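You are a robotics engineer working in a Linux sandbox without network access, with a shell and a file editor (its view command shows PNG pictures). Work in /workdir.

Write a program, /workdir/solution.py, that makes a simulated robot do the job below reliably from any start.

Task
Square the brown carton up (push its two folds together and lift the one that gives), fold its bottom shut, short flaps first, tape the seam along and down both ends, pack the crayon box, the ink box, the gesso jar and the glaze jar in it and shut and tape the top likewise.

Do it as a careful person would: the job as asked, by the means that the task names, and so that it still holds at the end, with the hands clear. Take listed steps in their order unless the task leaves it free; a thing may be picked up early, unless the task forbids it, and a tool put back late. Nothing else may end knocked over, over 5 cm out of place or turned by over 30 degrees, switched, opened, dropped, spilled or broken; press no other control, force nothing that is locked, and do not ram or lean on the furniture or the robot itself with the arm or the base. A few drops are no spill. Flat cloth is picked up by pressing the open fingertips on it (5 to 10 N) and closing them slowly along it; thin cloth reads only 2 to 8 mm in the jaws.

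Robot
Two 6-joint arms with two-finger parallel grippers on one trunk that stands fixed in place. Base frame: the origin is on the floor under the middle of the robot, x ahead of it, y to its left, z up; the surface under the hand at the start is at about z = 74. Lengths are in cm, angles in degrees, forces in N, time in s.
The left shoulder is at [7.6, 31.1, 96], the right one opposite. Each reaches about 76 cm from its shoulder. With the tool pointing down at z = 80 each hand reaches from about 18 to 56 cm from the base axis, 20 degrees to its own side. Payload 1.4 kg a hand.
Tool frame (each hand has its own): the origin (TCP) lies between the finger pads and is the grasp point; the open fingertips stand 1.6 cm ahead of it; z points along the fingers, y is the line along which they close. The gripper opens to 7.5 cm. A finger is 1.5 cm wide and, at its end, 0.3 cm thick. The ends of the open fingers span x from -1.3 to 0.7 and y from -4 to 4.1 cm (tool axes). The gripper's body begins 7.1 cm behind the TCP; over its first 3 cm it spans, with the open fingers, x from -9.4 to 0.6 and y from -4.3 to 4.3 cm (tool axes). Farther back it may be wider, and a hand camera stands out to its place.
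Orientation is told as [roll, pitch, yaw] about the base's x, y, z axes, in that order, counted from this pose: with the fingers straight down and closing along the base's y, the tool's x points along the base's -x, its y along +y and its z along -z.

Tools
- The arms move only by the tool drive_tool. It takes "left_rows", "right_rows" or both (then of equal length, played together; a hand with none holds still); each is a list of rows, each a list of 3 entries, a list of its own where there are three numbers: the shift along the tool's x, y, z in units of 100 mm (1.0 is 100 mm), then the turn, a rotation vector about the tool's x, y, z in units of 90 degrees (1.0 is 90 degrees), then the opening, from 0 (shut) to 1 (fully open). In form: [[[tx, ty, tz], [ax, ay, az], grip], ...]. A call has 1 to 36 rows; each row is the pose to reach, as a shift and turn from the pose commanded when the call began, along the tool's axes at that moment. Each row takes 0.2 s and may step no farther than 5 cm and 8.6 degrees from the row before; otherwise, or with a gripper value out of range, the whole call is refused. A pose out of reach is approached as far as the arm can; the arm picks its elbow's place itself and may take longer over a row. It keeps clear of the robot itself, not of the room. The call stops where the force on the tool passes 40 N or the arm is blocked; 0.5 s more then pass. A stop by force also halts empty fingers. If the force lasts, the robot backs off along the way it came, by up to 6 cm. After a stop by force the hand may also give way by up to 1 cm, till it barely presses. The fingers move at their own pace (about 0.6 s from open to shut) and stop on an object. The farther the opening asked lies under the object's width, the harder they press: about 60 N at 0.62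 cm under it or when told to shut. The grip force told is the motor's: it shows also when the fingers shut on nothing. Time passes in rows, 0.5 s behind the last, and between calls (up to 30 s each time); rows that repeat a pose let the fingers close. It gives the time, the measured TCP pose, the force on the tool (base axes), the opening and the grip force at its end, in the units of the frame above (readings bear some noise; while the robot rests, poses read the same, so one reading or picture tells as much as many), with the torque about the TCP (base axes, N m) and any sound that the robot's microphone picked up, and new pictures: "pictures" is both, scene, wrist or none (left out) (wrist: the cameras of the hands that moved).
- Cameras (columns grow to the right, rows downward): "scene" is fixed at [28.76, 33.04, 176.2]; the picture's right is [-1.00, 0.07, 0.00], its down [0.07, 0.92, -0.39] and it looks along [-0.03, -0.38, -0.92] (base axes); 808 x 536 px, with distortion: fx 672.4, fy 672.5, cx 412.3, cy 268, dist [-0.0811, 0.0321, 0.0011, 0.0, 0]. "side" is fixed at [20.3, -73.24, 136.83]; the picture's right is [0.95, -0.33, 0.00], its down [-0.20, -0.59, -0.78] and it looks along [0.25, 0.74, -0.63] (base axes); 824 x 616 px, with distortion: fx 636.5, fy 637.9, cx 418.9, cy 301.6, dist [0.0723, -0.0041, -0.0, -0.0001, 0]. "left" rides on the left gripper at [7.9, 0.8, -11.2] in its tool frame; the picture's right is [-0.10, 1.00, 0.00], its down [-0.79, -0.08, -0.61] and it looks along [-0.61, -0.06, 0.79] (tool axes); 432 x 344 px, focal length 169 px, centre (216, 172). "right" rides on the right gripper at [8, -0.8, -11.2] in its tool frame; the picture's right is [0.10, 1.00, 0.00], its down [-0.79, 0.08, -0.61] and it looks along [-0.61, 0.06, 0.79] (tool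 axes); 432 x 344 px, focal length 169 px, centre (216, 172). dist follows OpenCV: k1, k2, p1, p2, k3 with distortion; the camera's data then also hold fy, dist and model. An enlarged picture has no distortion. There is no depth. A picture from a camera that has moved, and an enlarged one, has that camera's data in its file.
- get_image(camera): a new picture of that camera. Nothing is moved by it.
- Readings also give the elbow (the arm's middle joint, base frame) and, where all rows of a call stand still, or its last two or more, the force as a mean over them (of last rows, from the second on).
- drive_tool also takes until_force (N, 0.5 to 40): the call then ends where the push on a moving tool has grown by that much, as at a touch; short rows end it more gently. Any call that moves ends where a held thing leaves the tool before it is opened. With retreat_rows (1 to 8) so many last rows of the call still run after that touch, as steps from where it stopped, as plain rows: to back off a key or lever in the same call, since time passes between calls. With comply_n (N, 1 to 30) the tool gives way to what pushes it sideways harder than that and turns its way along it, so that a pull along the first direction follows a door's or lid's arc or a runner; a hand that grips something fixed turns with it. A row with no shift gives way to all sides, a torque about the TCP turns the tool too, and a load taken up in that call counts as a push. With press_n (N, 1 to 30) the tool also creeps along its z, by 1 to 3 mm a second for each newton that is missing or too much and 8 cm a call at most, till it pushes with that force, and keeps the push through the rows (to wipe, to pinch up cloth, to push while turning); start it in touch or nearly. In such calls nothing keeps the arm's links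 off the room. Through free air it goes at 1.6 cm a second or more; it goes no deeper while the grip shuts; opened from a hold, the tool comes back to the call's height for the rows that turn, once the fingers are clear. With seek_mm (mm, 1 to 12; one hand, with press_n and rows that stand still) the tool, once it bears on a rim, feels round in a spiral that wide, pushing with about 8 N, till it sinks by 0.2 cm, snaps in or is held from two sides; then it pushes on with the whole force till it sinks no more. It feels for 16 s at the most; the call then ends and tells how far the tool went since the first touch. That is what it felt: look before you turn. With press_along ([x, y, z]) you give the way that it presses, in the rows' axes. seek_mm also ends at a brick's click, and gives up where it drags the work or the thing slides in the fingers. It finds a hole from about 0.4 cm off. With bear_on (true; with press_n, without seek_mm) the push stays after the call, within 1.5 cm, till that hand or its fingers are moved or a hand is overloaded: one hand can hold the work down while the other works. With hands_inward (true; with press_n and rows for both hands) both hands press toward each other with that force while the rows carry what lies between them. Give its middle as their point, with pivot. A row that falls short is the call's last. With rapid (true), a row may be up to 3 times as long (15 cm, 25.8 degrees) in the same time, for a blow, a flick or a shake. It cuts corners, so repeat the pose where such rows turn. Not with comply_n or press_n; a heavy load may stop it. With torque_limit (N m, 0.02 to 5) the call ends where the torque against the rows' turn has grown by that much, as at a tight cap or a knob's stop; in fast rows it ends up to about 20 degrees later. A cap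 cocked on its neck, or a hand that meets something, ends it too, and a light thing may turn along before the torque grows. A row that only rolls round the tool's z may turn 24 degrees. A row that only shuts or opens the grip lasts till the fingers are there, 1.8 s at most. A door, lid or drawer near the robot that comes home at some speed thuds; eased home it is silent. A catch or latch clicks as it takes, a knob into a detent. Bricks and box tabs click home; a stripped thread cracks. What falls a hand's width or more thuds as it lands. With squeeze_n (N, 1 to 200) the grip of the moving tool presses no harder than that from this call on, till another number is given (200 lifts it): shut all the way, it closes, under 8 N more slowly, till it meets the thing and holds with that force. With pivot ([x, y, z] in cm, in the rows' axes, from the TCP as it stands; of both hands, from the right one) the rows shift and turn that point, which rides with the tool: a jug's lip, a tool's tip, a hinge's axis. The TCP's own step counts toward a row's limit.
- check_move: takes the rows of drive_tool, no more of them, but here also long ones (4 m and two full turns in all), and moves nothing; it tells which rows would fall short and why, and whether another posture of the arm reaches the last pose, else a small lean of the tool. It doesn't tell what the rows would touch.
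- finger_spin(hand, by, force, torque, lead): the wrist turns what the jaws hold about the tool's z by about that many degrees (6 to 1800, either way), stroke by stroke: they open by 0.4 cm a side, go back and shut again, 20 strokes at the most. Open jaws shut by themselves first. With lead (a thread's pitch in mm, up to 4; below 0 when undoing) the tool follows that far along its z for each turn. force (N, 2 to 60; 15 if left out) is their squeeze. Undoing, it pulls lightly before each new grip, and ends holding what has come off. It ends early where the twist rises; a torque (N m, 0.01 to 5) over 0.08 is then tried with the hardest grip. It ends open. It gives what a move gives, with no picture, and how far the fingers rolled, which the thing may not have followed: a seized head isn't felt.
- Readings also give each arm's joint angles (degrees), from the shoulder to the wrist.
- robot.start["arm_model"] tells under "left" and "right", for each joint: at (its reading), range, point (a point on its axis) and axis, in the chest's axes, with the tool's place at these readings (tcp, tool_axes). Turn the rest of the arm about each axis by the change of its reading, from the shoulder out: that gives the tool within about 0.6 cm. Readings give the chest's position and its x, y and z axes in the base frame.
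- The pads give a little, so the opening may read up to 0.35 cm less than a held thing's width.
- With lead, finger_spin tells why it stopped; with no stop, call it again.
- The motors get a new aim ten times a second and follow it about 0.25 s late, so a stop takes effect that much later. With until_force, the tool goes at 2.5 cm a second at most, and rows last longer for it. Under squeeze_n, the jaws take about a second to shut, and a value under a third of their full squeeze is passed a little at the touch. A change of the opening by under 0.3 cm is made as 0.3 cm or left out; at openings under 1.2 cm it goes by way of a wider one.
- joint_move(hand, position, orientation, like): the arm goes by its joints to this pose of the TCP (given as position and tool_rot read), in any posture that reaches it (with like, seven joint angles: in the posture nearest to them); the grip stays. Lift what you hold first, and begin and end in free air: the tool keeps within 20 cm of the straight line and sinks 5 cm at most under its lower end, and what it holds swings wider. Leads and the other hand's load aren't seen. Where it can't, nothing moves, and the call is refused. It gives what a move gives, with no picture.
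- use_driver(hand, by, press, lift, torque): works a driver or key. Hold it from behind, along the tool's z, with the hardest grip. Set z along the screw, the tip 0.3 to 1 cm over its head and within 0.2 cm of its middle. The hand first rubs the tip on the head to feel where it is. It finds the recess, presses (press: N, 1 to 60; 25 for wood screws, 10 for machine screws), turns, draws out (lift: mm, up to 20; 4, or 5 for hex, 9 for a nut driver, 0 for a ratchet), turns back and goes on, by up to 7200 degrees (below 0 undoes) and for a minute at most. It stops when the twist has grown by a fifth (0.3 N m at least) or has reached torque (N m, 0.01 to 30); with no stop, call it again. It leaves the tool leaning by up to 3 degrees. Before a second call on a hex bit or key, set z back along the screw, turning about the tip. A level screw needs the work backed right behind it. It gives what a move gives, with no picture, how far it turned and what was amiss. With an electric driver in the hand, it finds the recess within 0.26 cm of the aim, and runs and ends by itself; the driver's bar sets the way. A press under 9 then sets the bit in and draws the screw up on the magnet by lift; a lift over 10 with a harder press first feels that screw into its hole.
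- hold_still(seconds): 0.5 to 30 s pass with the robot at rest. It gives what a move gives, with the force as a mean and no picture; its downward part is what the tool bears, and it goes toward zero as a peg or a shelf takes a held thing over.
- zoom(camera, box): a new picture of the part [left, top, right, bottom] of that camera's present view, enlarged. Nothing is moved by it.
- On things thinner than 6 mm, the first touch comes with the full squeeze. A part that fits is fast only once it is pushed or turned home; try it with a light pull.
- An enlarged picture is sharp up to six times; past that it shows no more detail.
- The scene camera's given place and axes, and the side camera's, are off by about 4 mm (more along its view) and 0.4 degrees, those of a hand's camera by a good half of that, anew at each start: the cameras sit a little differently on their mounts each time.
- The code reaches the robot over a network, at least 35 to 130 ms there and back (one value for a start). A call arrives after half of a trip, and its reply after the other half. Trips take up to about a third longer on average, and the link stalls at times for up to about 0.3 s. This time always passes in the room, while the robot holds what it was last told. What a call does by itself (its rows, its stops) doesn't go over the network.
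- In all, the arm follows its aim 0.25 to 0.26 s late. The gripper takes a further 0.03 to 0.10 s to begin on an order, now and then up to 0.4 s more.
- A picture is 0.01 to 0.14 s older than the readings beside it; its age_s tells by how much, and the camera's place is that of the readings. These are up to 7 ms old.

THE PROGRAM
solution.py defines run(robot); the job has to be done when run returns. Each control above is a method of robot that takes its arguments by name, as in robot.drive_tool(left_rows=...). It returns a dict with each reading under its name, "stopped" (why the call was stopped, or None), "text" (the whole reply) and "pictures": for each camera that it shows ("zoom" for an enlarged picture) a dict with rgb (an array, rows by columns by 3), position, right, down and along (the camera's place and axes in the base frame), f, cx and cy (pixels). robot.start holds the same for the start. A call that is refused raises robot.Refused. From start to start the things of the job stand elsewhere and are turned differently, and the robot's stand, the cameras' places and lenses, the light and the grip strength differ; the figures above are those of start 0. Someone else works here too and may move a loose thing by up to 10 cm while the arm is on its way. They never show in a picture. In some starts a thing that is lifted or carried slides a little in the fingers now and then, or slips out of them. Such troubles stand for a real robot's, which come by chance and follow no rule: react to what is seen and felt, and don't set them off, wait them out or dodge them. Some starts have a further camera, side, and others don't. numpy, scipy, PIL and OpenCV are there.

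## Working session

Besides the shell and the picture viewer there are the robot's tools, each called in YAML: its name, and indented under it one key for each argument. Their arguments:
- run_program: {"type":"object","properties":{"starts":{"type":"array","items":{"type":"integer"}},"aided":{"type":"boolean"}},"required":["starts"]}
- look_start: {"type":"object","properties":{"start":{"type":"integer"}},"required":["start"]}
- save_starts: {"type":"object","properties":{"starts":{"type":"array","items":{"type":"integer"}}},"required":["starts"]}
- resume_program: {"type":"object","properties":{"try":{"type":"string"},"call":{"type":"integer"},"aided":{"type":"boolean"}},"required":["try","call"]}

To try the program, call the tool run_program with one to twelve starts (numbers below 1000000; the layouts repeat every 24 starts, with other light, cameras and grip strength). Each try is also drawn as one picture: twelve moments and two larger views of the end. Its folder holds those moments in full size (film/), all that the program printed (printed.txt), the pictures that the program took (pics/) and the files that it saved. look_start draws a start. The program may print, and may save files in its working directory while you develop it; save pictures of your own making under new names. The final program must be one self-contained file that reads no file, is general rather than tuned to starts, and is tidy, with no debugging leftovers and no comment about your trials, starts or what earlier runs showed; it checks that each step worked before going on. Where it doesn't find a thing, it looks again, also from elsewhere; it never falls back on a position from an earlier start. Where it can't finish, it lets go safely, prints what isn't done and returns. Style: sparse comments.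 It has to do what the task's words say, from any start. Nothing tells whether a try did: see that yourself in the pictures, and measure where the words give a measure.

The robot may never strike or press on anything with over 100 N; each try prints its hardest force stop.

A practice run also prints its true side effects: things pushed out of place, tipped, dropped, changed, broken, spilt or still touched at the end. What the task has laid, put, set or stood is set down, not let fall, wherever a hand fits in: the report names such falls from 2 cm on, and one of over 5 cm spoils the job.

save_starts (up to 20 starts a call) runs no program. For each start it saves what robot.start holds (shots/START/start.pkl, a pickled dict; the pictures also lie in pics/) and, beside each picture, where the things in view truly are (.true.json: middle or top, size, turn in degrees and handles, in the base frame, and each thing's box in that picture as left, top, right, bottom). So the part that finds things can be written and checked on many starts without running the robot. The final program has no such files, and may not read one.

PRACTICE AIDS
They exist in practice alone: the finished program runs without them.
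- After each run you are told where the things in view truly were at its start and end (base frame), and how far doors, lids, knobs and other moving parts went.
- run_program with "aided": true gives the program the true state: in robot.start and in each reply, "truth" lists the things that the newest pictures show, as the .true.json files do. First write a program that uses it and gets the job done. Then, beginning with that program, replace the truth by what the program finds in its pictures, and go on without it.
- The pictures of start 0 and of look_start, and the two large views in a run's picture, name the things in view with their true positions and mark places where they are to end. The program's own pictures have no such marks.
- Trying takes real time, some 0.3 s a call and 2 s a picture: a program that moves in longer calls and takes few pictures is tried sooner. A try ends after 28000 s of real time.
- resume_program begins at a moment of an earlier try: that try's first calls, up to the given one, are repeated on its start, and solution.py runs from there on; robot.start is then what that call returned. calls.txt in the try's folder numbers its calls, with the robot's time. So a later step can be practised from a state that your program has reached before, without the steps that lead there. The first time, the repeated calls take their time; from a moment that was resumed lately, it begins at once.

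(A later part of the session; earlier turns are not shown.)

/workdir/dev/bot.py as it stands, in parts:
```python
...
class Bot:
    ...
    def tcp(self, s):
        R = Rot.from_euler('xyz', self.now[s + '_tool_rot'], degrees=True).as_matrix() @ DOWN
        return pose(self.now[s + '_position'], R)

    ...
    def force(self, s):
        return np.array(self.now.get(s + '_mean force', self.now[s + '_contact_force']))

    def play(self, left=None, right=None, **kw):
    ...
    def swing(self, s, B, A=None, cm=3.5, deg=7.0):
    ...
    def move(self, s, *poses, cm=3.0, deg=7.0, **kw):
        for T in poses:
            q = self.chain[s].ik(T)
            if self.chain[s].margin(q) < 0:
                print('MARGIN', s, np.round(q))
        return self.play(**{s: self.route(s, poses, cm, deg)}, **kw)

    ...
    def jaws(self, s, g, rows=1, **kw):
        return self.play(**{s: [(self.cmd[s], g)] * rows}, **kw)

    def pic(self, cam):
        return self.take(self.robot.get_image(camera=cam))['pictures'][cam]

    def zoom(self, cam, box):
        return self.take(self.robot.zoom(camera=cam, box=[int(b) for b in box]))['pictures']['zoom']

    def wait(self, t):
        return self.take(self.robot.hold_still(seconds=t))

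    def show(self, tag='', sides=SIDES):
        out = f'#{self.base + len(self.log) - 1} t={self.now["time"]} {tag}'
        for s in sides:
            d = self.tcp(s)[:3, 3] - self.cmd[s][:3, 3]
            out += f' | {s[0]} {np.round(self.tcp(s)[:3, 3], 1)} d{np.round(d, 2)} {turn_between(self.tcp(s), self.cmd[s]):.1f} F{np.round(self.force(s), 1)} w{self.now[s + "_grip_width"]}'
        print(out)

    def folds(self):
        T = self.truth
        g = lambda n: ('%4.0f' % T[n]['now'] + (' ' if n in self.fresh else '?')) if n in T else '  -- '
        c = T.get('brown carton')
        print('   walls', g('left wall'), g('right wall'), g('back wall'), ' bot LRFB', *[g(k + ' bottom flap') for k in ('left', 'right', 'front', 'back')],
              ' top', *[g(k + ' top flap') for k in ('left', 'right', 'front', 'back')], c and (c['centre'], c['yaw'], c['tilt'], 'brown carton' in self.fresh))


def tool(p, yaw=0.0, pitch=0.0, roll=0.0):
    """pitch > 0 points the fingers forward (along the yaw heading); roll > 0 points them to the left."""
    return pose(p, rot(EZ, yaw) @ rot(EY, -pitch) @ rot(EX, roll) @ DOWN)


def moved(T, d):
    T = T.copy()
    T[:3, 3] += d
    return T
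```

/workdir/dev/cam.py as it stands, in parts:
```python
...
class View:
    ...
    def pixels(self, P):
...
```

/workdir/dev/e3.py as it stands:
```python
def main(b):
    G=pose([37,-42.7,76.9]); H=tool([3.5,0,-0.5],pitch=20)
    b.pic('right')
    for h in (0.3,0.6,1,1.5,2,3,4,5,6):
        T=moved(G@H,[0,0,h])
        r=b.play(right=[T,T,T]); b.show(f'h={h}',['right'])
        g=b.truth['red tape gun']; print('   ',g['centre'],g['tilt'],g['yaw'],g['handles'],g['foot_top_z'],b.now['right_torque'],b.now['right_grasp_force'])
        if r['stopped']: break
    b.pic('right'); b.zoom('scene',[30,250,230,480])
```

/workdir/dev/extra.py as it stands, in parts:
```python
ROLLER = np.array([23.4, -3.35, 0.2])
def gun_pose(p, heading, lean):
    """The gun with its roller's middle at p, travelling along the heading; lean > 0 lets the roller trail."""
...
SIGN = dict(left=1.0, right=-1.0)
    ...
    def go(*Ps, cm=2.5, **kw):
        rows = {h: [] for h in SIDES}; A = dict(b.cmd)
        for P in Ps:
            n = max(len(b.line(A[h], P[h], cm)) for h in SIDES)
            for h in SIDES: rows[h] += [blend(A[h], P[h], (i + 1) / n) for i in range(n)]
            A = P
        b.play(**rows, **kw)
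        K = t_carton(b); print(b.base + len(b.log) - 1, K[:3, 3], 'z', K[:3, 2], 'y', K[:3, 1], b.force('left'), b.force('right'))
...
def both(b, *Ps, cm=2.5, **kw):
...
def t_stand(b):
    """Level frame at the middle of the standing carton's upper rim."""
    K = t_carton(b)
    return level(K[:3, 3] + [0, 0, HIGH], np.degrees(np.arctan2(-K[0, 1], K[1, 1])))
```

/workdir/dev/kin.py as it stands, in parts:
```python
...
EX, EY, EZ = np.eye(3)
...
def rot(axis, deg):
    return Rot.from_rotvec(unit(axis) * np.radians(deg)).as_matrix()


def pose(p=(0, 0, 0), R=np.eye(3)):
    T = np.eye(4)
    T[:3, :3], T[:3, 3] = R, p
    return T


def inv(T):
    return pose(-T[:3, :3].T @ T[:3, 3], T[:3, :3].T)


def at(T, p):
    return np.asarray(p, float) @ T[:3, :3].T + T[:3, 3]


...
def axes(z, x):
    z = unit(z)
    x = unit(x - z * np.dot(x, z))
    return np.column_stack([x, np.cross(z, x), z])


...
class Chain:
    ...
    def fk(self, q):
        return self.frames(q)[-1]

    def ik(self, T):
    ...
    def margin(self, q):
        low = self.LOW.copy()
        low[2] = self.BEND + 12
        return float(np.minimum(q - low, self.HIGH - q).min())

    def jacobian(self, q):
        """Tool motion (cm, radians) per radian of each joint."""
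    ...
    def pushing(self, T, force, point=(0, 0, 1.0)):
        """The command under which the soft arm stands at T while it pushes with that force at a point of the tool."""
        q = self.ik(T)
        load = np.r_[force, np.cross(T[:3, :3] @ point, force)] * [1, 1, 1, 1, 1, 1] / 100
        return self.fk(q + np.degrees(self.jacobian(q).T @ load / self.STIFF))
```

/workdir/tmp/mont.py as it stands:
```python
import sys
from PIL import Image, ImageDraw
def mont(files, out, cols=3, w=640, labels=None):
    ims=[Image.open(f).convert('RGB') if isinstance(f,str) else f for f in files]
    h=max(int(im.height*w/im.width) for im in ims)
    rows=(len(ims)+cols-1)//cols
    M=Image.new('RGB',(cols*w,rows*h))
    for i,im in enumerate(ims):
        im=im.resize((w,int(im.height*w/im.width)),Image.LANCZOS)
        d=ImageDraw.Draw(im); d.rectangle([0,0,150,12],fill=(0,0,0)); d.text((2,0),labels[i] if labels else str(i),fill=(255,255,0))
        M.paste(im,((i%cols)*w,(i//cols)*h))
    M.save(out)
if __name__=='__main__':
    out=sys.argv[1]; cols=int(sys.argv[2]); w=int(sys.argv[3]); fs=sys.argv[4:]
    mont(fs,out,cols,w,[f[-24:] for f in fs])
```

View /workdir/tmp/m.png

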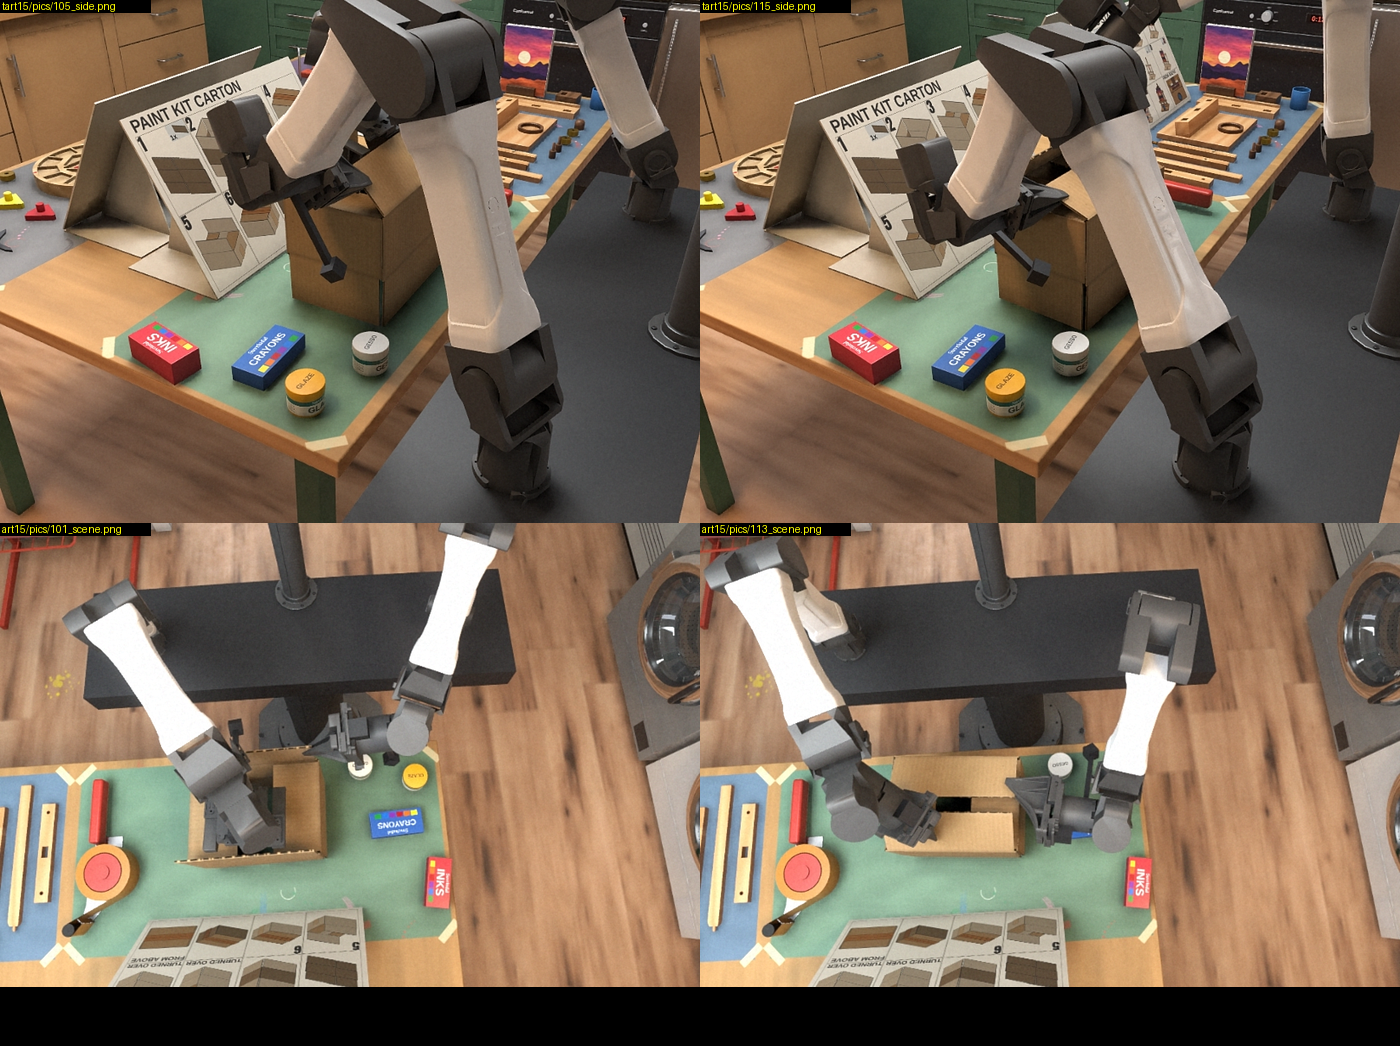

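```bash
cd /workdir; python3 tmp/mont.py tmp/m.png 3 520 runs/005_start15/pics/00[26]_zoom.png runs/005_start15/pics/01[04]_zoom.png runs/004_start3/pics/008_zoom.png runs/003_start0/pics/001_zoom.png
```

```text
(no output)
```

View /workdir/tmp/m.png

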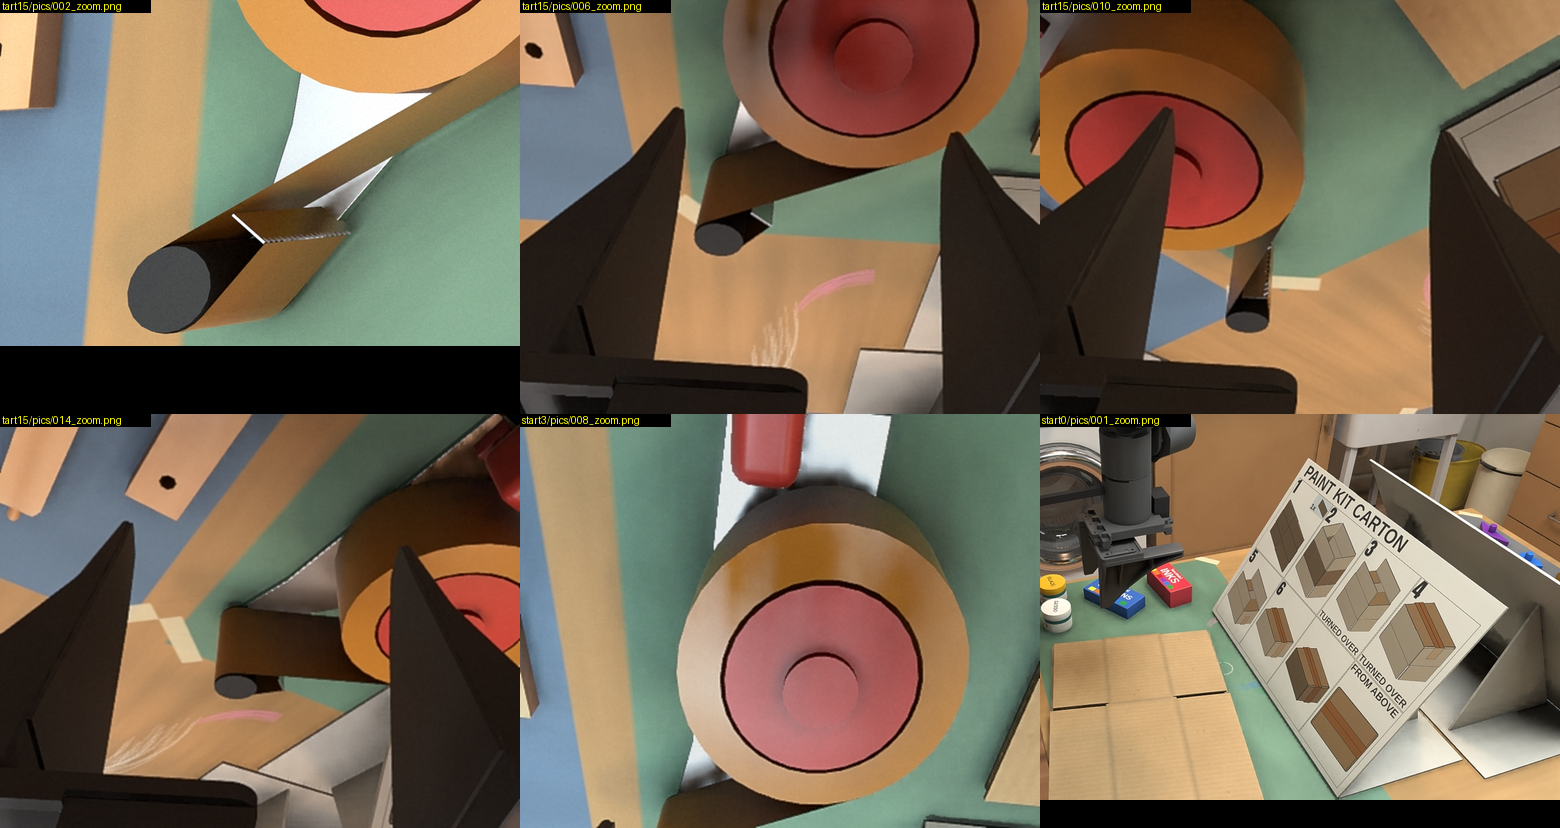

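```bash
cd /workdir; cat >> dev/extra.py <<'EOF'


def t_gun(b):
    g = b.truth['red tape gun']
    return g


def flap_pinch(W, side, a, out=0, r=5.5, dip=10):
    """side -1: the near long flap, +1: the far one; taken at its left end."""
    F = W @ pose([side * 8.0, 0, 0], rot(EY, -side * a))
    T = F @ pose([0, 0, 0], rot(EX, dip) @ axes(-EY, -EZ))
    return moved(T, at(F, [0, 9.0 + out, r]) - at(T, [0, 0, 1.6]))
EOF
cat > dev/e7.py <<'EOF'
def main(b):
    b.pic('scene')
    W=t_stand(b); print(W[:3,3])
    def tipat(T,p,lead=(0,0,1.6)):
        T=W@T; return moved(T,at(W,p)-at(T,lead))
    pinch=lambda a,out=0: flap_pinch(W,-1,a,out)
    both(b,{h:moved(b.cmd[h],[0,sg*6,4]) for h,sg in SIGN.items()})
    b.move('left',moved(b.cmd['left'],[0,10,2]))
    b.grip['left']=0.5
    b.go('left',pinch(0,8)); b.move('left',pinch(0),cm=1.5)
    b.jaws('left',0,2,squeeze_n=40)
    H=lambda z:tipat(tool([0,0,0],0,15),[0.3-(z+1)*0.2,0,z],lead=[0.6,0,1.6])
    b.grip['right']=1
    b.go('right',H(8)); b.move('right',H(3.5)); b.move('right',H(-1.2),cm=0.7); b.folds()
    b.move('left',*[pinch(a) for a in np.linspace(0,47,9)[1:]],cm=0.7)
    b.move('right',H(8)); b.go('right',tool([38,-30,100],0,30))
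    b.move('left',*[pinch(a) for a in np.linspace(47,78,6)[1:]],cm=0.7); b.wait(3); b.folds()
    b.move('left',*[pinch(a) for a in np.linspace(78,45,6)[1:]],cm=0.7); b.jaws('left',0.3,2); b.move('left',pinch(45,6),pictures='scene'); b.folds()
    W=t_stand(b)
    pinch=lambda a,out=0: flap_pinch(W,1,a,out,dip=20)
    for a in (0,45,78): print(b.chain['left'].ik(pinch(a)))
    b.grip['left']=0.5
    b.move('left',pinch(0,6)); b.move('left',pinch(0),cm=1.5); b.jaws('left',0,2); b.folds()
    b.move('left',*[pinch(a) for a in np.linspace(0,78,14)[1:]],cm=0.7); b.wait(3); b.show('far'); b.folds()
    b.move('left',*[pinch(a) for a in np.linspace(78,45,6)[1:]],cm=0.7); b.jaws('left',0.3,2); b.move('left',pinch(45,6),pictures='scene'); b.folds()
    # the gun
    G=pose([37,-42.7,76.9]); H=tool([3.5,0,-0.5],pitch=20)
    b.grip['right']=0.7
    b.go('right',moved(G@H,[0,0,10])); b.move('right',G@H,cm=1.5,pictures='wrist'); b.jaws('right',0,2,squeeze_n=200); b.show('gun',['right']); print(t_gun(b))
    G2=pose([37,-42,76.9],rot(EZ,42))
    b.move('right',moved(G@H,[0,0,0.6]),moved(G2@H,[0,0,0.6]),G2@H,cm=1,deg=4); b.jaws('right',0.7,2); b.move('right',moved(G2@H,[0,0,10]),pictures='both'); print(t_gun(b))
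    H2=pose([3.5,0,-0.7],axes([np.sin(0.436),0,-np.cos(0.436)],EX))
    print(b.chain['right'].ik(G2@H2))
    b.go('right',moved(G2@H2,[0,0,10])); b.move('right',G2@H2,cm=1.5,pictures='both'); b.jaws('right',0,2); b.show('gun',['right']); print(t_gun(b))
    b.move('right',moved(G2@H2,[0,0,2]),cm=0.4); b.move('right',moved(G2@H2,[0,0,12]),cm=1.5,pictures='both'); b.show('gun',['right']); print(t_gun(b))
EOF
python3 dev/mk.py dev/e7.py runs/022_start15 65
```

```text
(no output)
```

resume_program:
  try: "022_start15"
  call: 65
  aided: true

```text
start 15: the program ran to its end; ended at 246 s after 36 calls; force stops 0; side effects: kit gun is still touched; picture: runs/027_start15/film.png
truly, at the start (base frame, cm): brown carton middle [44.0, -3.5, 74.2], turned -90.0 degrees; crayon box middle [43.5, 17.5, 75.2], turned -87.0 degrees; brown carton inside top [39.5, -3.5, 82.3], turned -90.0 degrees; ink box middle [55.8, 24.6, 75.8], turned -10.0 degrees; gesso jar middle [31.4, 11.0, 76.0], turned -83.0 degrees; glaze jar middle [34.5, 22.0, 76.0], turned -90.0 degrees; brown carton left bottom flap middle [35.3, -0.5, 74.8], turned to 0.0 degrees (shut 90.0, open 0.0); brown carton front bottom flap middle [34.9, -3.5, 74.2], turned to 0.0 degrees (shut 90.0, open 0.0); brown carton back bottom flap middle [34.9, -19.5, 75.1], turned to 0.0 degrees (shut 90.0, open 0.0); brown carton left wall middle [44.0, -0.5, 74.8], turned to 2.0 degrees (shut 90.0, open 0.0); brown carton back wall middle [44.0, -19.5, 75.1], turned to 178.0 degrees (shut 90.0, open 0.0); brown carton left top flap middle [52.7, -0.5, 74.8], turned to 0.0 degrees (shut 90.0, open 0.0); brown carton front top flap middle [53.1, -3.5, 74.2], turned to 0.0 degrees (shut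 90.0, open 0.0); brown carton back top flap middle [53.1, -19.5, 75.1], turned to 0.0 degrees (shut 90.0, open 0.0); leaflet middle [69.1, -11.5, 87.3], turned -90.0 degrees
truly, at the end (base frame, cm): brown carton middle [33.7, -8.5, 87.1], turned -89.0 degrees; crayon box middle [43.5, 17.5, 75.2], turned -87.0 degrees; brown carton inside top [41.8, -8.4, 91.6], turned -89.0 degrees; ink box middle [55.8, 24.6, 75.8], turned -10.0 degrees; gesso jar middle [31.4, 11.0, 76.0], turned -83.0 degrees; glaze jar middle [34.5, 22.0, 76.0], turned -90.0 degrees; red tape gun middle [42.3, -34.8, 87.5], turned 41.0 degrees; brown carton left wall middle [41.7, 2.7, 87.1], turned to 89.4 degrees (shut 90.0, open 0.0); brown carton left bottom flap middle [41.7, -1.3, 92.1], turned to 86.5 degrees (shut 90.0, open 0.0); brown carton back bottom flap middle [47.3, -8.4, 95.2], turned to 42.0 degrees (shut 90.0, open 0.0); brown carton left top flap middle [41.7, 2.7, 78.4], turned to -0.0 degrees (shut 90.0, open 0.0); brown carton front bottom flap middle [36.1, -8.4, 95.5], turned to 37.1 degrees (shut 90.0, open 0.0); brown carton back wall middle [50.0, -8.4, 87.1], turned to 90.6 degrees (shut 90.0, open 0.0); easel top rail middle [45.0, -54.5, 74.7], turned 0.0 degrees; brown carton right wall middle [42.0, -19.6, 87.1], turned to 89.4 degrees (shut 90.0, open 0.0); brown carton right top flap middle [42.0, -19.6, 78.4], turned to 0.0 degrees (shut 90.0, open 0.0)
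truly, parts that move: brown carton left bottom flap turns from 90 (shut) to 0 (open) degrees: 0 at the start, 0 to 98.6 on the way, 86.5 at the end; brown carton front bottom flap turns from 90 (shut) to 0 (open) degrees: 0 at the start, -0.9 to 76.3 on the way, 37.1 at the end; brown carton back bottom flap turns from 90 (shut) to 0 (open) degrees: 0 at the start, -1.4 to 77.1 on the way, 42 at the end; brown carton left wall turns from 90 (shut) to 0 (open) degrees: 2 at the start, 2 to 89.6 on the way, 89.4 at the end; brown carton back wall turns from 90 (shut) to 0 (open) degrees: 178 at the start, 90.4 to 178 on the way, 90.6 at the end; brown carton left top flap turns from 90 (shut) to 0 (open) degrees: 0 at the start, 0 to 0 on the way, -0 at the end; brown carton front top flap turns from 90 (shut) to 0 (open) degrees: 0 at the start, -0.1 to 1.2 on the way, -0.1 at the end; brown carton back top flap turns from 90 (shut) to 0 (open) degrees: 0 at the start, 0 to 5.4 on the way, 4 at the end
[41.8  -8.1  92.15]
   walls   88    88    92   bot LRFB   98    97     1    -1   top   -0     0?    1     4  ([33.9, -7.9, 87.2], -89.0, 90, True)
   walls   88    88    92   bot LRFB   89    89    76    -1   top   -0     0?    1     5  ([34.2, -8.1, 87.2], -89.0, 90, True)
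   walls   88    88    92   bot LRFB   88    84    41    -1   top   -0     0     1     4? ([34.1, -8.0, 87.1], -89.0, 90, True)
[ 16.9   32.7   81.47  25.62  26.61 -46.61]
[ 22.5   14.34 127.15 -29.44  40.09 -64.  ]
[ 25.63  27.62 143.16 -75.14  46.39 -82.6 ]
   walls   88    88    92   bot LRFB   88    84    41    -1   top   -0     0     1?    4  ([33.9, -8.1, 87.1], -89.0, 90, True)
#87 t=218.2 far | l [44.1  2.3 94. ] d[-0.11 -0.12  0.56] 1.0 F[0.4 0.4 2.6] w0.28 | r [ 38.1 -30.1 100. ] d[ 0.06 -0.08 -0.05] 0.3 F[0.2 0.1 0.1] w7.52
   walls   90    90    90   bot LRFB   89    89    37    77   top   -0     0?   -0     4  ([33.6, -8.4, 87.1], -90.0, 90, True)
   walls   89    89    91   bot LRFB   86    87    37    42   top   -0     0    -0?    4  ([33.7, -8.5, 87.1], -89.0, 90, True)
#93 t=227.0 gun | r [ 40.6 -42.7  76.5] d[0.05 0.01 0.12] 0.3 F[-0.6  0.6  1.8] w2.16
{'name': 'red tape gun', 'centre': [46.4, -41.0, 76.9], 'size': [30.7, 12.5, 5.8], 'yaw': -1.0, 'tilt': 0, 'foot_top_z': [74.0, 79.8], 'handles': [[37.0, -42.5, 76.9]]}
{'name': 'red tape gun', 'centre': [43.1, -34.6, 76.9], 'size': [30.7, 12.5, 5.8], 'yaw': 41.0, 'tilt': 0, 'foot_top_z': [74.0, 79.8], 'handles': [[37.2, -42.0, 76.9]]}
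[-33.81  32.98 128.72  11.78  65.83 105.59]
#99 t=242.5 gun | r [ 39.6 -39.7  76.2] d[ 0.02 -0.   -0.03] 0.4 F[ 0.2 -0.4  1.2] w2.16
{'name': 'red tape gun', 'centre': [43.0, -34.5, 76.9], 'size': [30.7, 12.5, 5.8], 'yaw': 40.0, 'tilt': 0, 'foot_top_z': [74.0, 79.8], 'handles': [[37.0, -41.9, 76.9]]}
#101 t=246.0 gun | r [ 39.  -40.1  87.3] d[-0.61 -0.4  -0.89] 3.2 F[ 0.4 -0.4 -4.2] w2.16
{'name': 'red tape gun', 'centre': [42.3, -34.8, 87.5], 'size': [30.7, 12.5, 5.8], 'yaw': 41.0, 'tilt': 4, 'foot_top_z': [83.6, 91.4], 'handles': [[36.4, -42.2, 88.1]]}
```

```bash
cd /workdir; python3 - <<'EOF'
s=open('dev/kin.py').read()
s+='''
    def loaded(self, T, *loads):
        """The same for several (force, point) pairs."""
        q = self.ik(T)
        load = sum(np.r_[f, np.cross(T[:3, :3] @ p, f)] for f, p in loads) / 100
        return self.fk(q + np.degrees(self.jacobian(q).T @ load / self.STIFF))
'''
open('dev/kin.py','w').write(s)
EOF
cat >> dev/extra.py <<'EOF'


H2 = pose([3.5, 0, -0.7], axes([np.sin(0.436), 0, -np.cos(0.436)], EX))


def gun_cmd(b, p, heading, lean, F=(0, 0, 0)):
    T = gun_pose(p, heading, lean) @ H2
    q = b.chain['right'].ik(T)
    if b.chain['right'].margin(q) < 3: print('MARGIN', np.round(q))
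    return b.chain['right'].loaded(T, (np.array([0, 0, 4.8]), at(inv(H2), [10, 1.5, 0])), (np.array(F, float), at(inv(H2), ROLLER)))
EOF
cat > dev/e8.py <<'EOF'
def main(b):
    b.pic('scene')
    W=t_stand(b); print(W[:3,3]); yaw=np.degrees(np.arctan2(W[1,0],W[0,0]))
    def hold(y,z,F=0,pitch=55):
        T=W@tool([0,0,0],-90,pitch); lead=[0.6,0,1.6]
        return b.chain['left'].pushing(moved(T,at(W,[0,y,z])-at(T,lead)),[0,0,-F],lead)
    b.grip['left']=1
    b.move('left',moved(b.cmd['left'],[0,3,7])); b.go('left',hold(5,8)); b.move('left',hold(5,3,4),hold(5,0.4,14),cm=1); b.show('held',['left']); b.folds()
    def G(y,z,lean=0,F=(0,0,0)): return gun_cmd(b,at(W,[0,y,z]),90+yaw,lean,W[:3,:3]@F)
    def rep(tag):
        g=t_gun(b); r=at(inv(W)@b.tcp('right')@inv(H2),ROLLER)
        print(b.base+len(b.log)-1,tag,'roller',r,'F',b.force('right'),b.now['right_torque'],'L',b.force('left'),[k for k in b.fresh if 'tape' in k], b.truth['brown carton']['centre'],b.truth['brown carton']['tilt'],[l for l in b.now['text'].split('\n') if 'sound' in l])
    b.move('right',moved(b.cmd['right'],[-3,-3,14]),cm=2)
    b.play(right=b.swing('right',G(-20,0),cm=2,deg=4),pictures='scene'); rep('up'); print(t_gun(b))
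    b.move('right',G(-14,-4),cm=1.5); rep('near'); b.pic('side')
    b.move('right',G(-12.55,-4),G(-12.55,-4,0,[0,4,0]),cm=0.4); rep('touch')
    b.move('right',G(-12.55,-2,0,[0,4,0]),cm=0.4); rep('up2')
    b.move('right',G(-12.55,0.3,0,[0,4,0]),cm=0.4,pictures='scene'); rep('edge')
    b.move('right',*[G(-11.35-1.2*np.cos(a),0.3+1.2*np.sin(a),0,[0,4*np.cos(a),-4*np.sin(a)]) for a in np.linspace(0,np.pi/2,6)],cm=0.4); rep('over')
    for y in (-9,-6,-3,0):
        b.move('right',G(y,1.5,0,[0,0,-6]),cm=0.6); rep(y)
    b.pic('scene'); b.pic('side'); b.folds()
    print([t for t in b.now['truth'] if 'tape' in t['name']])
EOF
python3 dev/mk.py dev/e8.py runs/027_start15 101
```

```text
(no output)
```

resume_program:
  try: "027_start15"
  call: 101
  aided: true

```text
start 15: the program ran to its end; ended at 280 s after 19 calls; force stops 0; side effects: kit carton back bottom is still touched; kit carton front bottom is still touched; kit gun is still touched; picture: runs/028_start15/film.png
truly, at the start (base frame, cm): brown carton middle [44.0, -3.5, 74.2], turned -90.0 degrees; crayon box middle [43.5, 17.5, 75.2], turned -87.0 degrees; brown carton inside top [39.5, -3.5, 82.3], turned -90.0 degrees; ink box middle [55.8, 24.6, 75.8], turned -10.0 degrees; gesso jar middle [31.4, 11.0, 76.0], turned -83.0 degrees; glaze jar middle [34.5, 22.0, 76.0], turned -90.0 degrees; brown carton left bottom flap middle [35.3, -0.5, 74.8], turned to 0.0 degrees (shut 90.0, open 0.0); brown carton front bottom flap middle [34.9, -3.5, 74.2], turned to 0.0 degrees (shut 90.0, open 0.0); brown carton back bottom flap middle [34.9, -19.5, 75.1], turned to 0.0 degrees (shut 90.0, open 0.0); brown carton left wall middle [44.0, -0.5, 74.8], turned to 2.0 degrees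 (shut 90.0, open 0.0); brown carton back wall middle [44.0, -19.5, 75.1], turned to 178.0 degrees (shut 90.0, open 0.0); brown carton left top flap middle [52.7, -0.5, 74.8], turned to 0.0 degrees (shut 90.0, open 0.0); brown carton front top flap middle [53.1, -3.5, 74.2], turned to 0.0 degrees (shut 90.0, open 0.0); brown carton back top flap middle [53.1, -19.5, 75.1], turned to 0.0 degrees (shut 90.0, open 0.0); leaflet middle [69.1, -11.5, 87.3], turned -90.0 degrees
truly, at the end (base frame, cm): brown carton middle [33.7, -2.9, 87.1], turned -94.0 degrees; crayon box middle [43.5, 17.5, 75.2], turned -87.0 degrees; brown carton inside top [41.9, -3.4, 91.6], turned -94.0 degrees; ink box middle [55.8, 24.6, 75.8], turned -10.0 degrees; gesso jar middle [31.4, 11.0, 76.0], turned -83.0 degrees; glaze jar middle [34.5, 22.0, 76.0], turned -90.0 degrees; brown carton front bottom flap middle [37.8, -3.2, 92.2], turned to 89.7 degrees (shut 90.0, open 0.0); brown carton back bottom flap middle [45.9, -4.4, 92.2], turned to 90.3 degrees (shut 90.0, open 0.0); brown carton left bottom flap middle [42.2, 3.4, 91.8], turned to 90.0 degrees (shut 90.0, open 0.0); red tape gun middle [40.0, -17.9, 105.7], turned -114.0 degrees; brown carton right bottom flap middle [41.5, -10.9, 91.8], turned to 90.0 degrees (shut 90.0, open 0.0); brown carton back wall middle [50.0, -4.6, 87.1], turned to 92.4 degrees (shut 90.0, open 0.0); brown carton left wall middle [42.6, 7.4, 87.1], turned to 87.6 degrees (shut 90.0, open 0.0); brown carton right wall middle [41.1, -14.9, 87.1], turned to 87.6 degrees (shut 90.0, open 0.0); brown carton front top flap middle [33.7, -2.9, 78.0], turned to 0.5 degrees (shut 90.0, open 0.0); brown carton left top flap middle [42.6, 7.4, 78.4], turned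 to -0.0 degrees (shut 90.0, open 0.0)
truly, parts that move: brown carton left bottom flap turns from 90 (shut) to 0 (open) degrees: 0 at the start, 0 to 98.6 on the way, 90 at the end; brown carton front bottom flap turns from 90 (shut) to 0 (open) degrees: 0 at the start, -0.9 to 89.7 on the way, 89.7 at the end; brown carton back bottom flap turns from 90 (shut) to 0 (open) degrees: 0 at the start, -1.4 to 90.3 on the way, 90.3 at the end; brown carton left wall turns from 90 (shut) to 0 (open) degrees: 2 at the start, 2 to 89.9 on the way, 87.6 at the end; brown carton back wall turns from 90 (shut) to 0 (open) degrees: 178 at the start, 90.1 to 178 on the way, 92.4 at the end; brown carton left top flap turns from 90 (shut) to 0 (open) degrees: 0 at the start, 0 to 0 on the way, -0 at the end; brown carton front top flap turns from 90 (shut) to 0 (open) degrees: 0 at the start, -0.1 to 1.2 on the way, 0.5 at the end; brown carton back top flap turns from 90 (shut) to 0 (open) degrees: 0 at the start, 0 to 5.4 on the way, 3.8 at the end
[41.85 -8.45 92.15]
#105 t=252.4 held | l [41.6 -2.3 93.8] d[ 1.15 -2.07  2.75] 9.1 F[-1.  -0.5 13.6] w7.52
   walls   90    90    90   bot LRFB   90    90    89    90   top   -0     0?   --     3  ([33.6, -8.5, 87.1], -89.0, 90, True)
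108 up roller [  0.29 -19.95   0.25] F [ 1.8 -0.5 -3.3] [0.1, 0.01, -0.04] L [-0.8 -0.2 12.9] ['red tape gun'] [33.6, -8.5, 87.1] 90 []
{'name': 'red tape gun', 'centre': [42.3, -33.4, 106.1], 'size': [30.7, 12.5, 5.8], 'yaw': 75.0, 'tilt': 90, 'foot_top_z': [90.5, 121.6], 'handles': [[42.2, -32.0, 115.5]]}
109 near roller [  0.32 -14.08  -3.77] F [ 0.7 -0.2 -3.4] [0.07, -0.01, 0.02] L [-0.9 -0.1 12.1] ['red tape gun'] [33.6, -8.5, 87.1] 90 []
111 touch roller [  0.37 -12.31  -3.77] F [ 0.9 -3.6 -2.7] [-0.73, 0.05, 0.07] L [-0.8 -0.1 12.3] ['red tape gun'] [33.6, -8.5, 87.1] 90 []
112 up2 roller [  0.28 -12.34  -1.77] F [-0.5 -4.1 -5.3] [-0.7, -0.02, 0.06] L [-0.9  0.5 11.7] ['red tape gun'] [33.6, -8.5, 87.1] 90 []
113 edge roller [  0.46 -12.2    0.55] F [-0.7 -3.3 -3.7] [-0.62, 0.08, 0.09] L [-1.1  0.3 12.4] ['red tape gun'] [33.6, -8.5, 87.1] 90 []
114 over roller [ -0.91 -12.38   0.73] F [-0.2 -1.  -2. ] [-0.05, -0.03, 0.03] L [-0.6 -0.1 12. ] ['red tape gun'] [33.6, -8.5, 87.1] 90 []
115 -9 roller [ -2.6  -12.36  -0.39] F [ 0.  -2.7 -5.3] [-0.27, -0.1, 0.09] L [-0.5  0.1 12.2] ['red tape gun'] [33.6, -8.5, 87.1] 90 []
116 -6 roller [ -3.14 -11.8   -0.69] F [-0.5 -3.9 -5.7] [-0.74, -0.09, 0.07] L [-1.2  0.  12.5] ['red tape gun'] [33.5, -8.0, 87.1] 90 []
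117 -3 roller [-3.54 -9.79 -0.88] F [-0.9 -4.7 -4.7] [-0.72, -0.01, 0.06] L [-1.1 -0.5 12.4] ['red tape gun'] [33.4, -5.7, 87.1] 90 []
118 0 roller [-3.55 -7.11 -0.95] F [-1.8 -5.6 -5. ] [-0.74, 0.05, 0.07] L [-0.7  0.1 11.9] ['red tape gun'] [33.7, -2.9, 87.1] 90 []
   walls   88    88    92   bot LRFB   90    90    90    90   top   -0     0?    0     4? ([33.7, -2.9, 87.1], -94.0, 90, True)
[{'name': 'red tape gun', 'centre': [40.0, -17.9, 105.7], 'size': [30.7, 12.5, 5.8], 'yaw': -114.0, 'tilt': 84, 'foot_top_z': [89.1, 122.2], 'handles': [[40.9, -14.2, 114.4]]}]
```

```bash
cd /workdir; ls runs/028*/pics/*.png; python3 tmp/mont.py tmp/m.png 2 760 $(ls runs/028*/pics/*side.png ) $(ls runs/028*/pics/*scene.png | tail -2)
```

```text
runs/028_start15/pics/134_right.png
runs/028_start15/pics/134_scene.png
runs/028_start15/pics/135_scene.png
runs/028_start15/pics/142_scene.png
runs/028_start15/pics/144_side.png
runs/028_start15/pics/147_scene.png
runs/028_start15/pics/153_scene.png
runs/028_start15/pics/154_side.png
```

View /workdir/tmp/m.png

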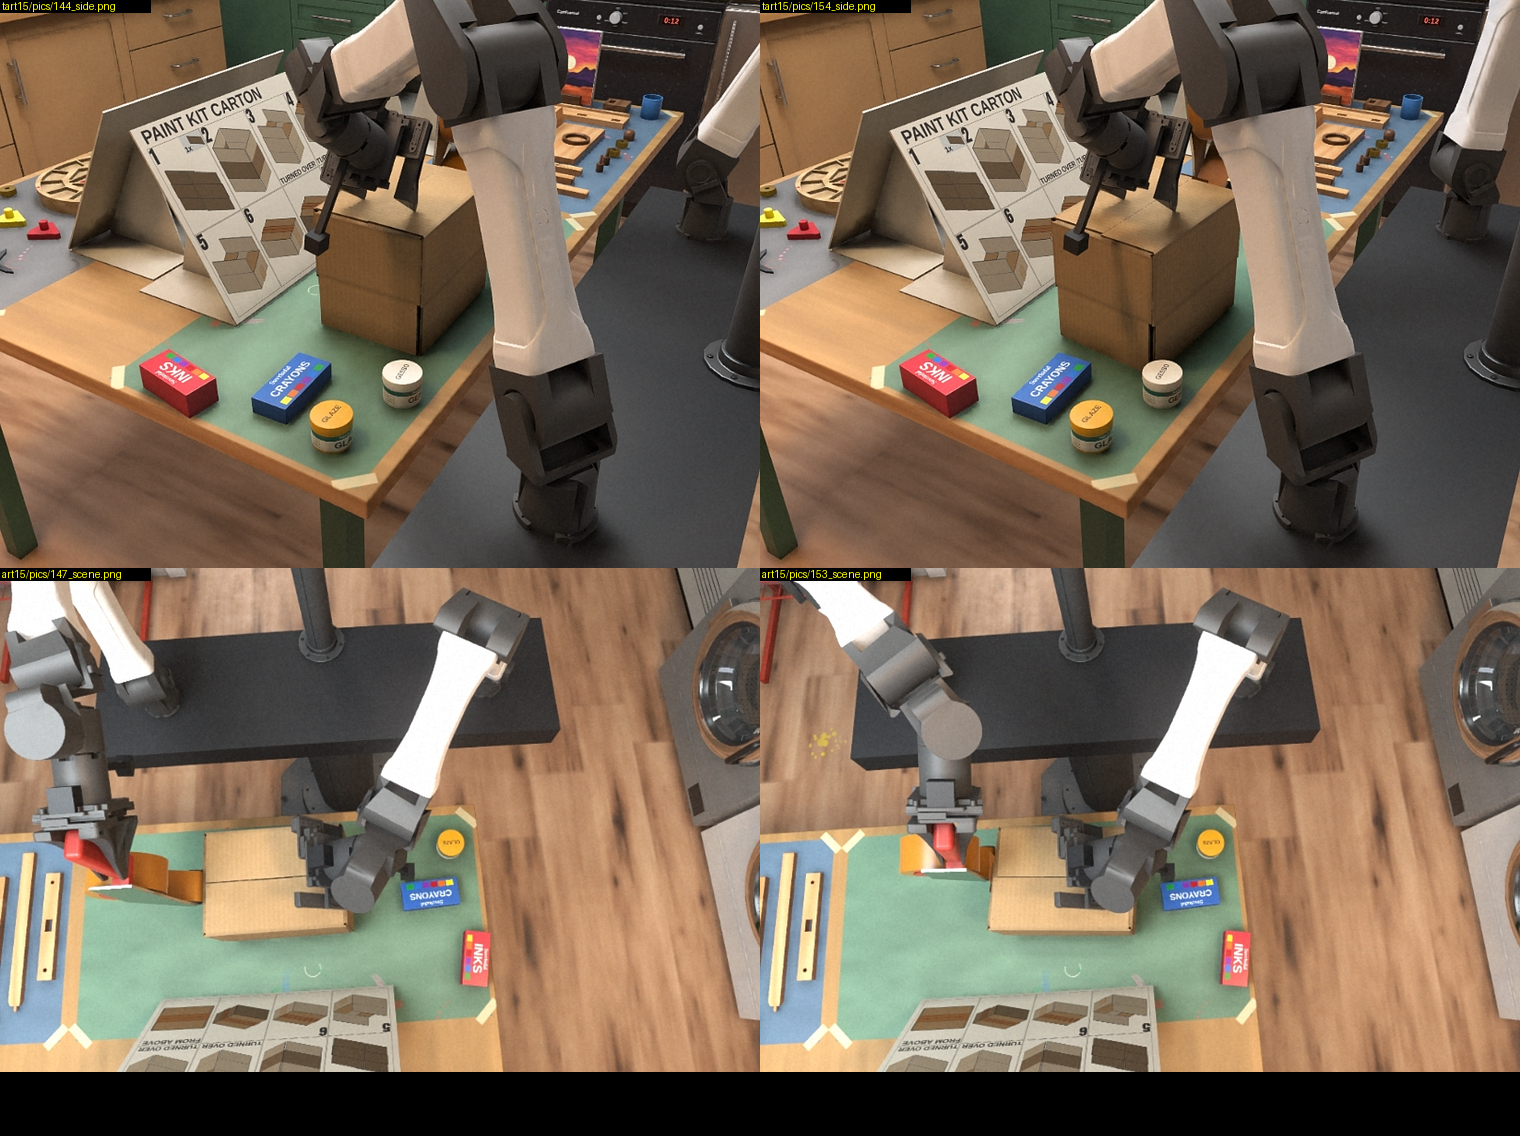

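```bash
cd /workdir; cat > dev/e8.py <<'EOF'
def main(b):
    b.pic('scene')
    W=t_stand(b); print(W[:3,3]); yaw=np.degrees(np.arctan2(W[1,0],W[0,0]))
    def G(y,z,lean=0,F=(0,0,0)): return gun_cmd(b,at(W,[0,y,z]),90+yaw,lean,W[:3,:3]@F)
    def rep(tag):
        g=t_gun(b); r=at(inv(W)@b.tcp('right')@inv(H2),ROLLER)
        print(b.base+len(b.log)-1,tag,'roller',r,'F',b.force('right'),b.now['right_torque'],g['foot_top_z'],[k for k in b.fresh if 'tape' in k], b.truth['brown carton']['centre'],[l for l in b.now['text'].split('\n') if 'sound' in l])
    def zm():
        v=View(b.pic('scene')); u=v.pixels(at(W,[0,-8,0])); b.zoom('scene',[u[0]-90,u[1]-60,u[0]+90,u[1]+60])
    b.move('right',G(-12.55,2.5,0,[0,2,0]),cm=0.4); rep('high')
    b.move('right',G(-10.5,2.5,0),cm=0.4); rep('fwd')
    b.move('right',G(-10,1.5,0,[0,0,-5]),cm=0.4); rep('down'); zm()
    for y in (-8,-6,-4,-2):
        b.move('right',G(y,1.5,0,[0,0,-6]),cm=0.6); rep(y)
    zm(); b.pic('side'); b.folds()
    b.move('right',G(-2,4,0),cm=0.6); rep('lift'); zm()
    print([t for t in b.now['truth'] if 'tape' in t['name']]); print(b.now['text'])
EOF
python3 dev/mk.py dev/e8.py runs/028_start15 113
```

```text
(no output)
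```

resume_program:
  try: "028_start15"
  call: 113
  aided: true

```text
start 15: the program ran to its end; ended at 285 s after 16 calls; force stops 0; side effects: kit carton back bottom is still touched; kit carton front bottom is still touched; kit gun is still touched; picture: runs/029_start15/film.png
truly, at the start (base frame, cm): brown carton middle [44.0, -3.5, 74.2], turned -90.0 degrees; crayon box middle [43.5, 17.5, 75.2], turned -87.0 degrees; brown carton inside top [39.5, -3.5, 82.3], turned -90.0 degrees; ink box middle [55.8, 24.6, 75.8], turned -10.0 degrees; gesso jar middle [31.4, 11.0, 76.0], turned -83.0 degrees; glaze jar middle [34.5, 22.0, 76.0], turned -90.0 degrees; brown carton left bottom flap middle [35.3, -0.5, 74.8], turned to 0.0 degrees (shut 90.0, open 0.0); brown carton front bottom flap middle [34.9, -3.5, 74.2], turned to 0.0 degrees (shut 90.0, open 0.0); brown carton back bottom flap middle [34.9, -19.5, 75.1], turned to 0.0 degrees (shut 90.0, open 0.0); brown carton left wall middle [44.0, -0.5, 74.8], turned to 2.0 degrees (shut 90.0, open 0.0); brown carton back wall middle [44.0, -19.5, 75.1], turned to 178.0 degrees (shut 90.0, open 0.0); brown carton left top flap middle [52.7, -0.5, 74.8], turned to 0.0 degrees (shut 90.0, open 0.0); brown carton front top flap middle [53.1, -3.5, 74.2], turned to 0.0 degrees (shut 90.0, open 0.0); brown carton back top flap middle [53.1, -19.5, 75.1], turned to 0.0 degrees (shut 90.0, open 0.0); leaflet middle [69.1, -11.5, 87.3], turned -90.0 degrees
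truly, at the end (base frame, cm): brown carton middle [33.7, -8.4, 87.1], turned -89.0 degrees; crayon box middle [43.5, 17.5, 75.2], turned -87.0 degrees; brown carton inside top [41.9, -8.3, 91.6], turned -89.0 degrees; ink box middle [55.8, 24.6, 75.8], turned -10.0 degrees; gesso jar middle [31.4, 11.0, 76.0], turned -83.0 degrees; glaze jar middle [34.5, 22.0, 76.0], turned -90.0 degrees; brown carton left bottom flap middle [41.8, -1.3, 91.8], turned to 90.0 degrees (shut 90.0, open 0.0); brown carton front bottom flap middle [37.7, -8.4, 92.2], turned to 90.3 degrees (shut 90.0, open 0.0); brown carton back bottom flap middle [46.0, -8.4, 92.2], turned to 90.3 degrees (shut 90.0, open 0.0); brown carton left wall middle [41.8, 2.8, 87.1], turned to 89.5 degrees (shut 90.0, open 0.0); red tape gun middle [42.0, -15.3, 110.0], turned 35.0 degrees; brown carton back wall middle [50.0, -8.4, 87.1], turned to 90.5 degrees (shut 90.0, open 0.0); brown carton right bottom flap middle [42.0, -15.5, 91.8], turned to 90.0 degrees (shut 90.0, open 0.0); brown carton left top flap middle [41.8, 2.8, 78.4], turned to -0.0 degrees (shut 90.0, open 0.0); brown carton right wall middle [42.0, -19.6, 87.1], turned to 89.5 degrees (shut 90.0, open 0.0); brown carton back top flap middle [49.8, -8.4, 78.0], turned to 4.0 degrees (shut 90.0, open 0.0)
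truly, parts that move: brown carton left bottom flap turns from 90 (shut) to 0 (open) degrees: 0 at the start, 0 to 90 on the way, 90 at the end; brown carton front bottom flap turns from 90 (shut) to 0 (open) degrees: 0 at the start, 0 to 90.3 on the way, 90.3 at the end; brown carton back bottom flap turns from 90 (shut) to 0 (open) degrees: 0 at the start, 0 to 90.3 on the way, 90.3 at the end; brown carton left wall turns from 90 (shut) to 0 (open) degrees: 2 at the start, 2 to 89.9 on the way, 89.5 at the end; brown carton back wall turns from 90 (shut) to 0 (open) degrees: 178 at the start, 90.1 to 178 on the way, 90.5 at the end; brown carton left top flap turns from 90 (shut) to 0 (open) degrees: 0 at the start, 0 to 0 on the way, -0 at the end; brown carton front top flap turns from 90 (shut) to 0 (open) degrees: 0 at the start, 0 to 0 on the way, 0 at the end; brown carton back top flap turns from 90 (shut) to 0 (open) degrees: 0 at the start, 0 to 4 on the way, 4 at the end
[41.8  -8.45 92.15]
115 high roller [  0.51 -10.39   3.1 ] F [ 0.1  0.4 -4. ] [0.09, -0.03, 0.01] [92.8, 124.5] ['red tape gun'] [33.6, -8.4, 87.1] []
116 fwd roller [  0.47 -10.36   2.86] F [ 1.1 -0.5 -3.5] [0.1, -0.08, 0.01] [93.2, 124.2] ['red tape gun'] [33.6, -8.4, 87.1] []
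117 down roller [  0.09 -10.2    1.58] F [-0.9 -0.7  3. ] [0.21, 0.2, 0.02] [92.3, 123.1] ['red tape gun'] [33.7, -8.4, 87.1] []
120 -8 roller [ 0.29 -8.72  1.57] F [ 0.2 -1.5  1.7] [0.14, 0.11, 0.02] [92.3, 123.2] ['red tape gun'] [33.7, -8.4, 87.1] []
121 -6 roller [ 0.46 -6.6   1.59] F [-0.3 -0.7  0.1] [0.13, 0.04, 0.04] [92.3, 123.2] ['red tape gun'] [33.7, -8.4, 87.1] []
122 -4 roller [ 0.42 -4.67  1.59] F [ 0.6 -1.4  1.7] [0.15, 0.1, -0.02] [92.3, 123.2] ['red tape gun'] [33.7, -8.4, 87.1] []
123 -2 roller [ 0.31 -2.69  1.61] F [-0.4 -2.3  1.5] [0.15, 0.03, 0.02] [92.3, 123.2] ['red tape gun'] [33.7, -8.4, 87.1] []
   walls   90    90    90   bot LRFB   90    90    90    90   top   -0    --    --     4  ([33.7, -8.4, 87.1], -89.0, 90, True)
127 lift roller [ 0.26 -1.77  4.16] F [-0.9 -0.9 -5.1] [0.09, 0.01, 0.01] [94.6, 125.5] ['red tape gun'] [33.7, -8.4, 87.1] []
[{'name': 'red tape gun', 'centre': [42.0, -15.3, 110.0], 'size': [30.7, 12.5, 5.8], 'yaw': 35.0, 'tilt': 91, 'foot_top_z': [94.6, 125.5], 'handles': [[41.8, -13.6, 119.4]]}]
time: 285.1
left_position: [41.76, -2.25, 93.75]
left_tool_rot: [0.4, -54.5, -89.5]
left_contact_force: [-0.1, -0.5, 12.8]
left_torque: [-0.13, -0.09, 0.01]
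left_grip_width: 7.52
left_grasp_force: 0.1
left_joint angles: [30.9, 24.3, 0.0, 95.9, 23.4, 46.3, -43.4]
left_elbow: [17.01, 23.41, 120.09]
right_position: [42.82, -13.67, 116.2]
right_tool_rot: [0.8, -65.6, 0.1]
right_contact_force: [-0.9, -0.9, -5.1]
right_torque: [0.09, 0.01, 0.01]
right_grip_width: 2.16
right_grasp_force: 59.1
right_joint angles: [34.4, -8.2, 0.0, 92.3, 34.5, 120.1, 15.6]
right_elbow: [4.5, -31.0, 122.09]
right joints allow a turn about the tool's z of: [100.0, -130.0]
chest position: [-0.02, 0.01, 96.0]
chest axes: [[1.0, 0.0, 0.0001], [0.0, 1.0, 0.0], [-0.0001, 0.0, 1.0]]
```

```bash
cd /workdir; ls runs/029*/pics/*.png; python3 tmp/mont.py tmp/m.png 2 760 $(ls runs/029*/pics/*zoom.png ) $(ls runs/029*/pics/*side.png | tail -1)
```

```text
runs/029_start15/pics/149_scene.png
runs/029_start15/pics/150_scene.png
runs/029_start15/pics/154_scene.png
runs/029_start15/pics/155_zoom.png
runs/029_start15/pics/160_scene.png
runs/029_start15/pics/161_zoom.png
runs/029_start15/pics/162_side.png
runs/029_start15/pics/164_scene.png
runs/029_start15/pics/165_zoom.png
```

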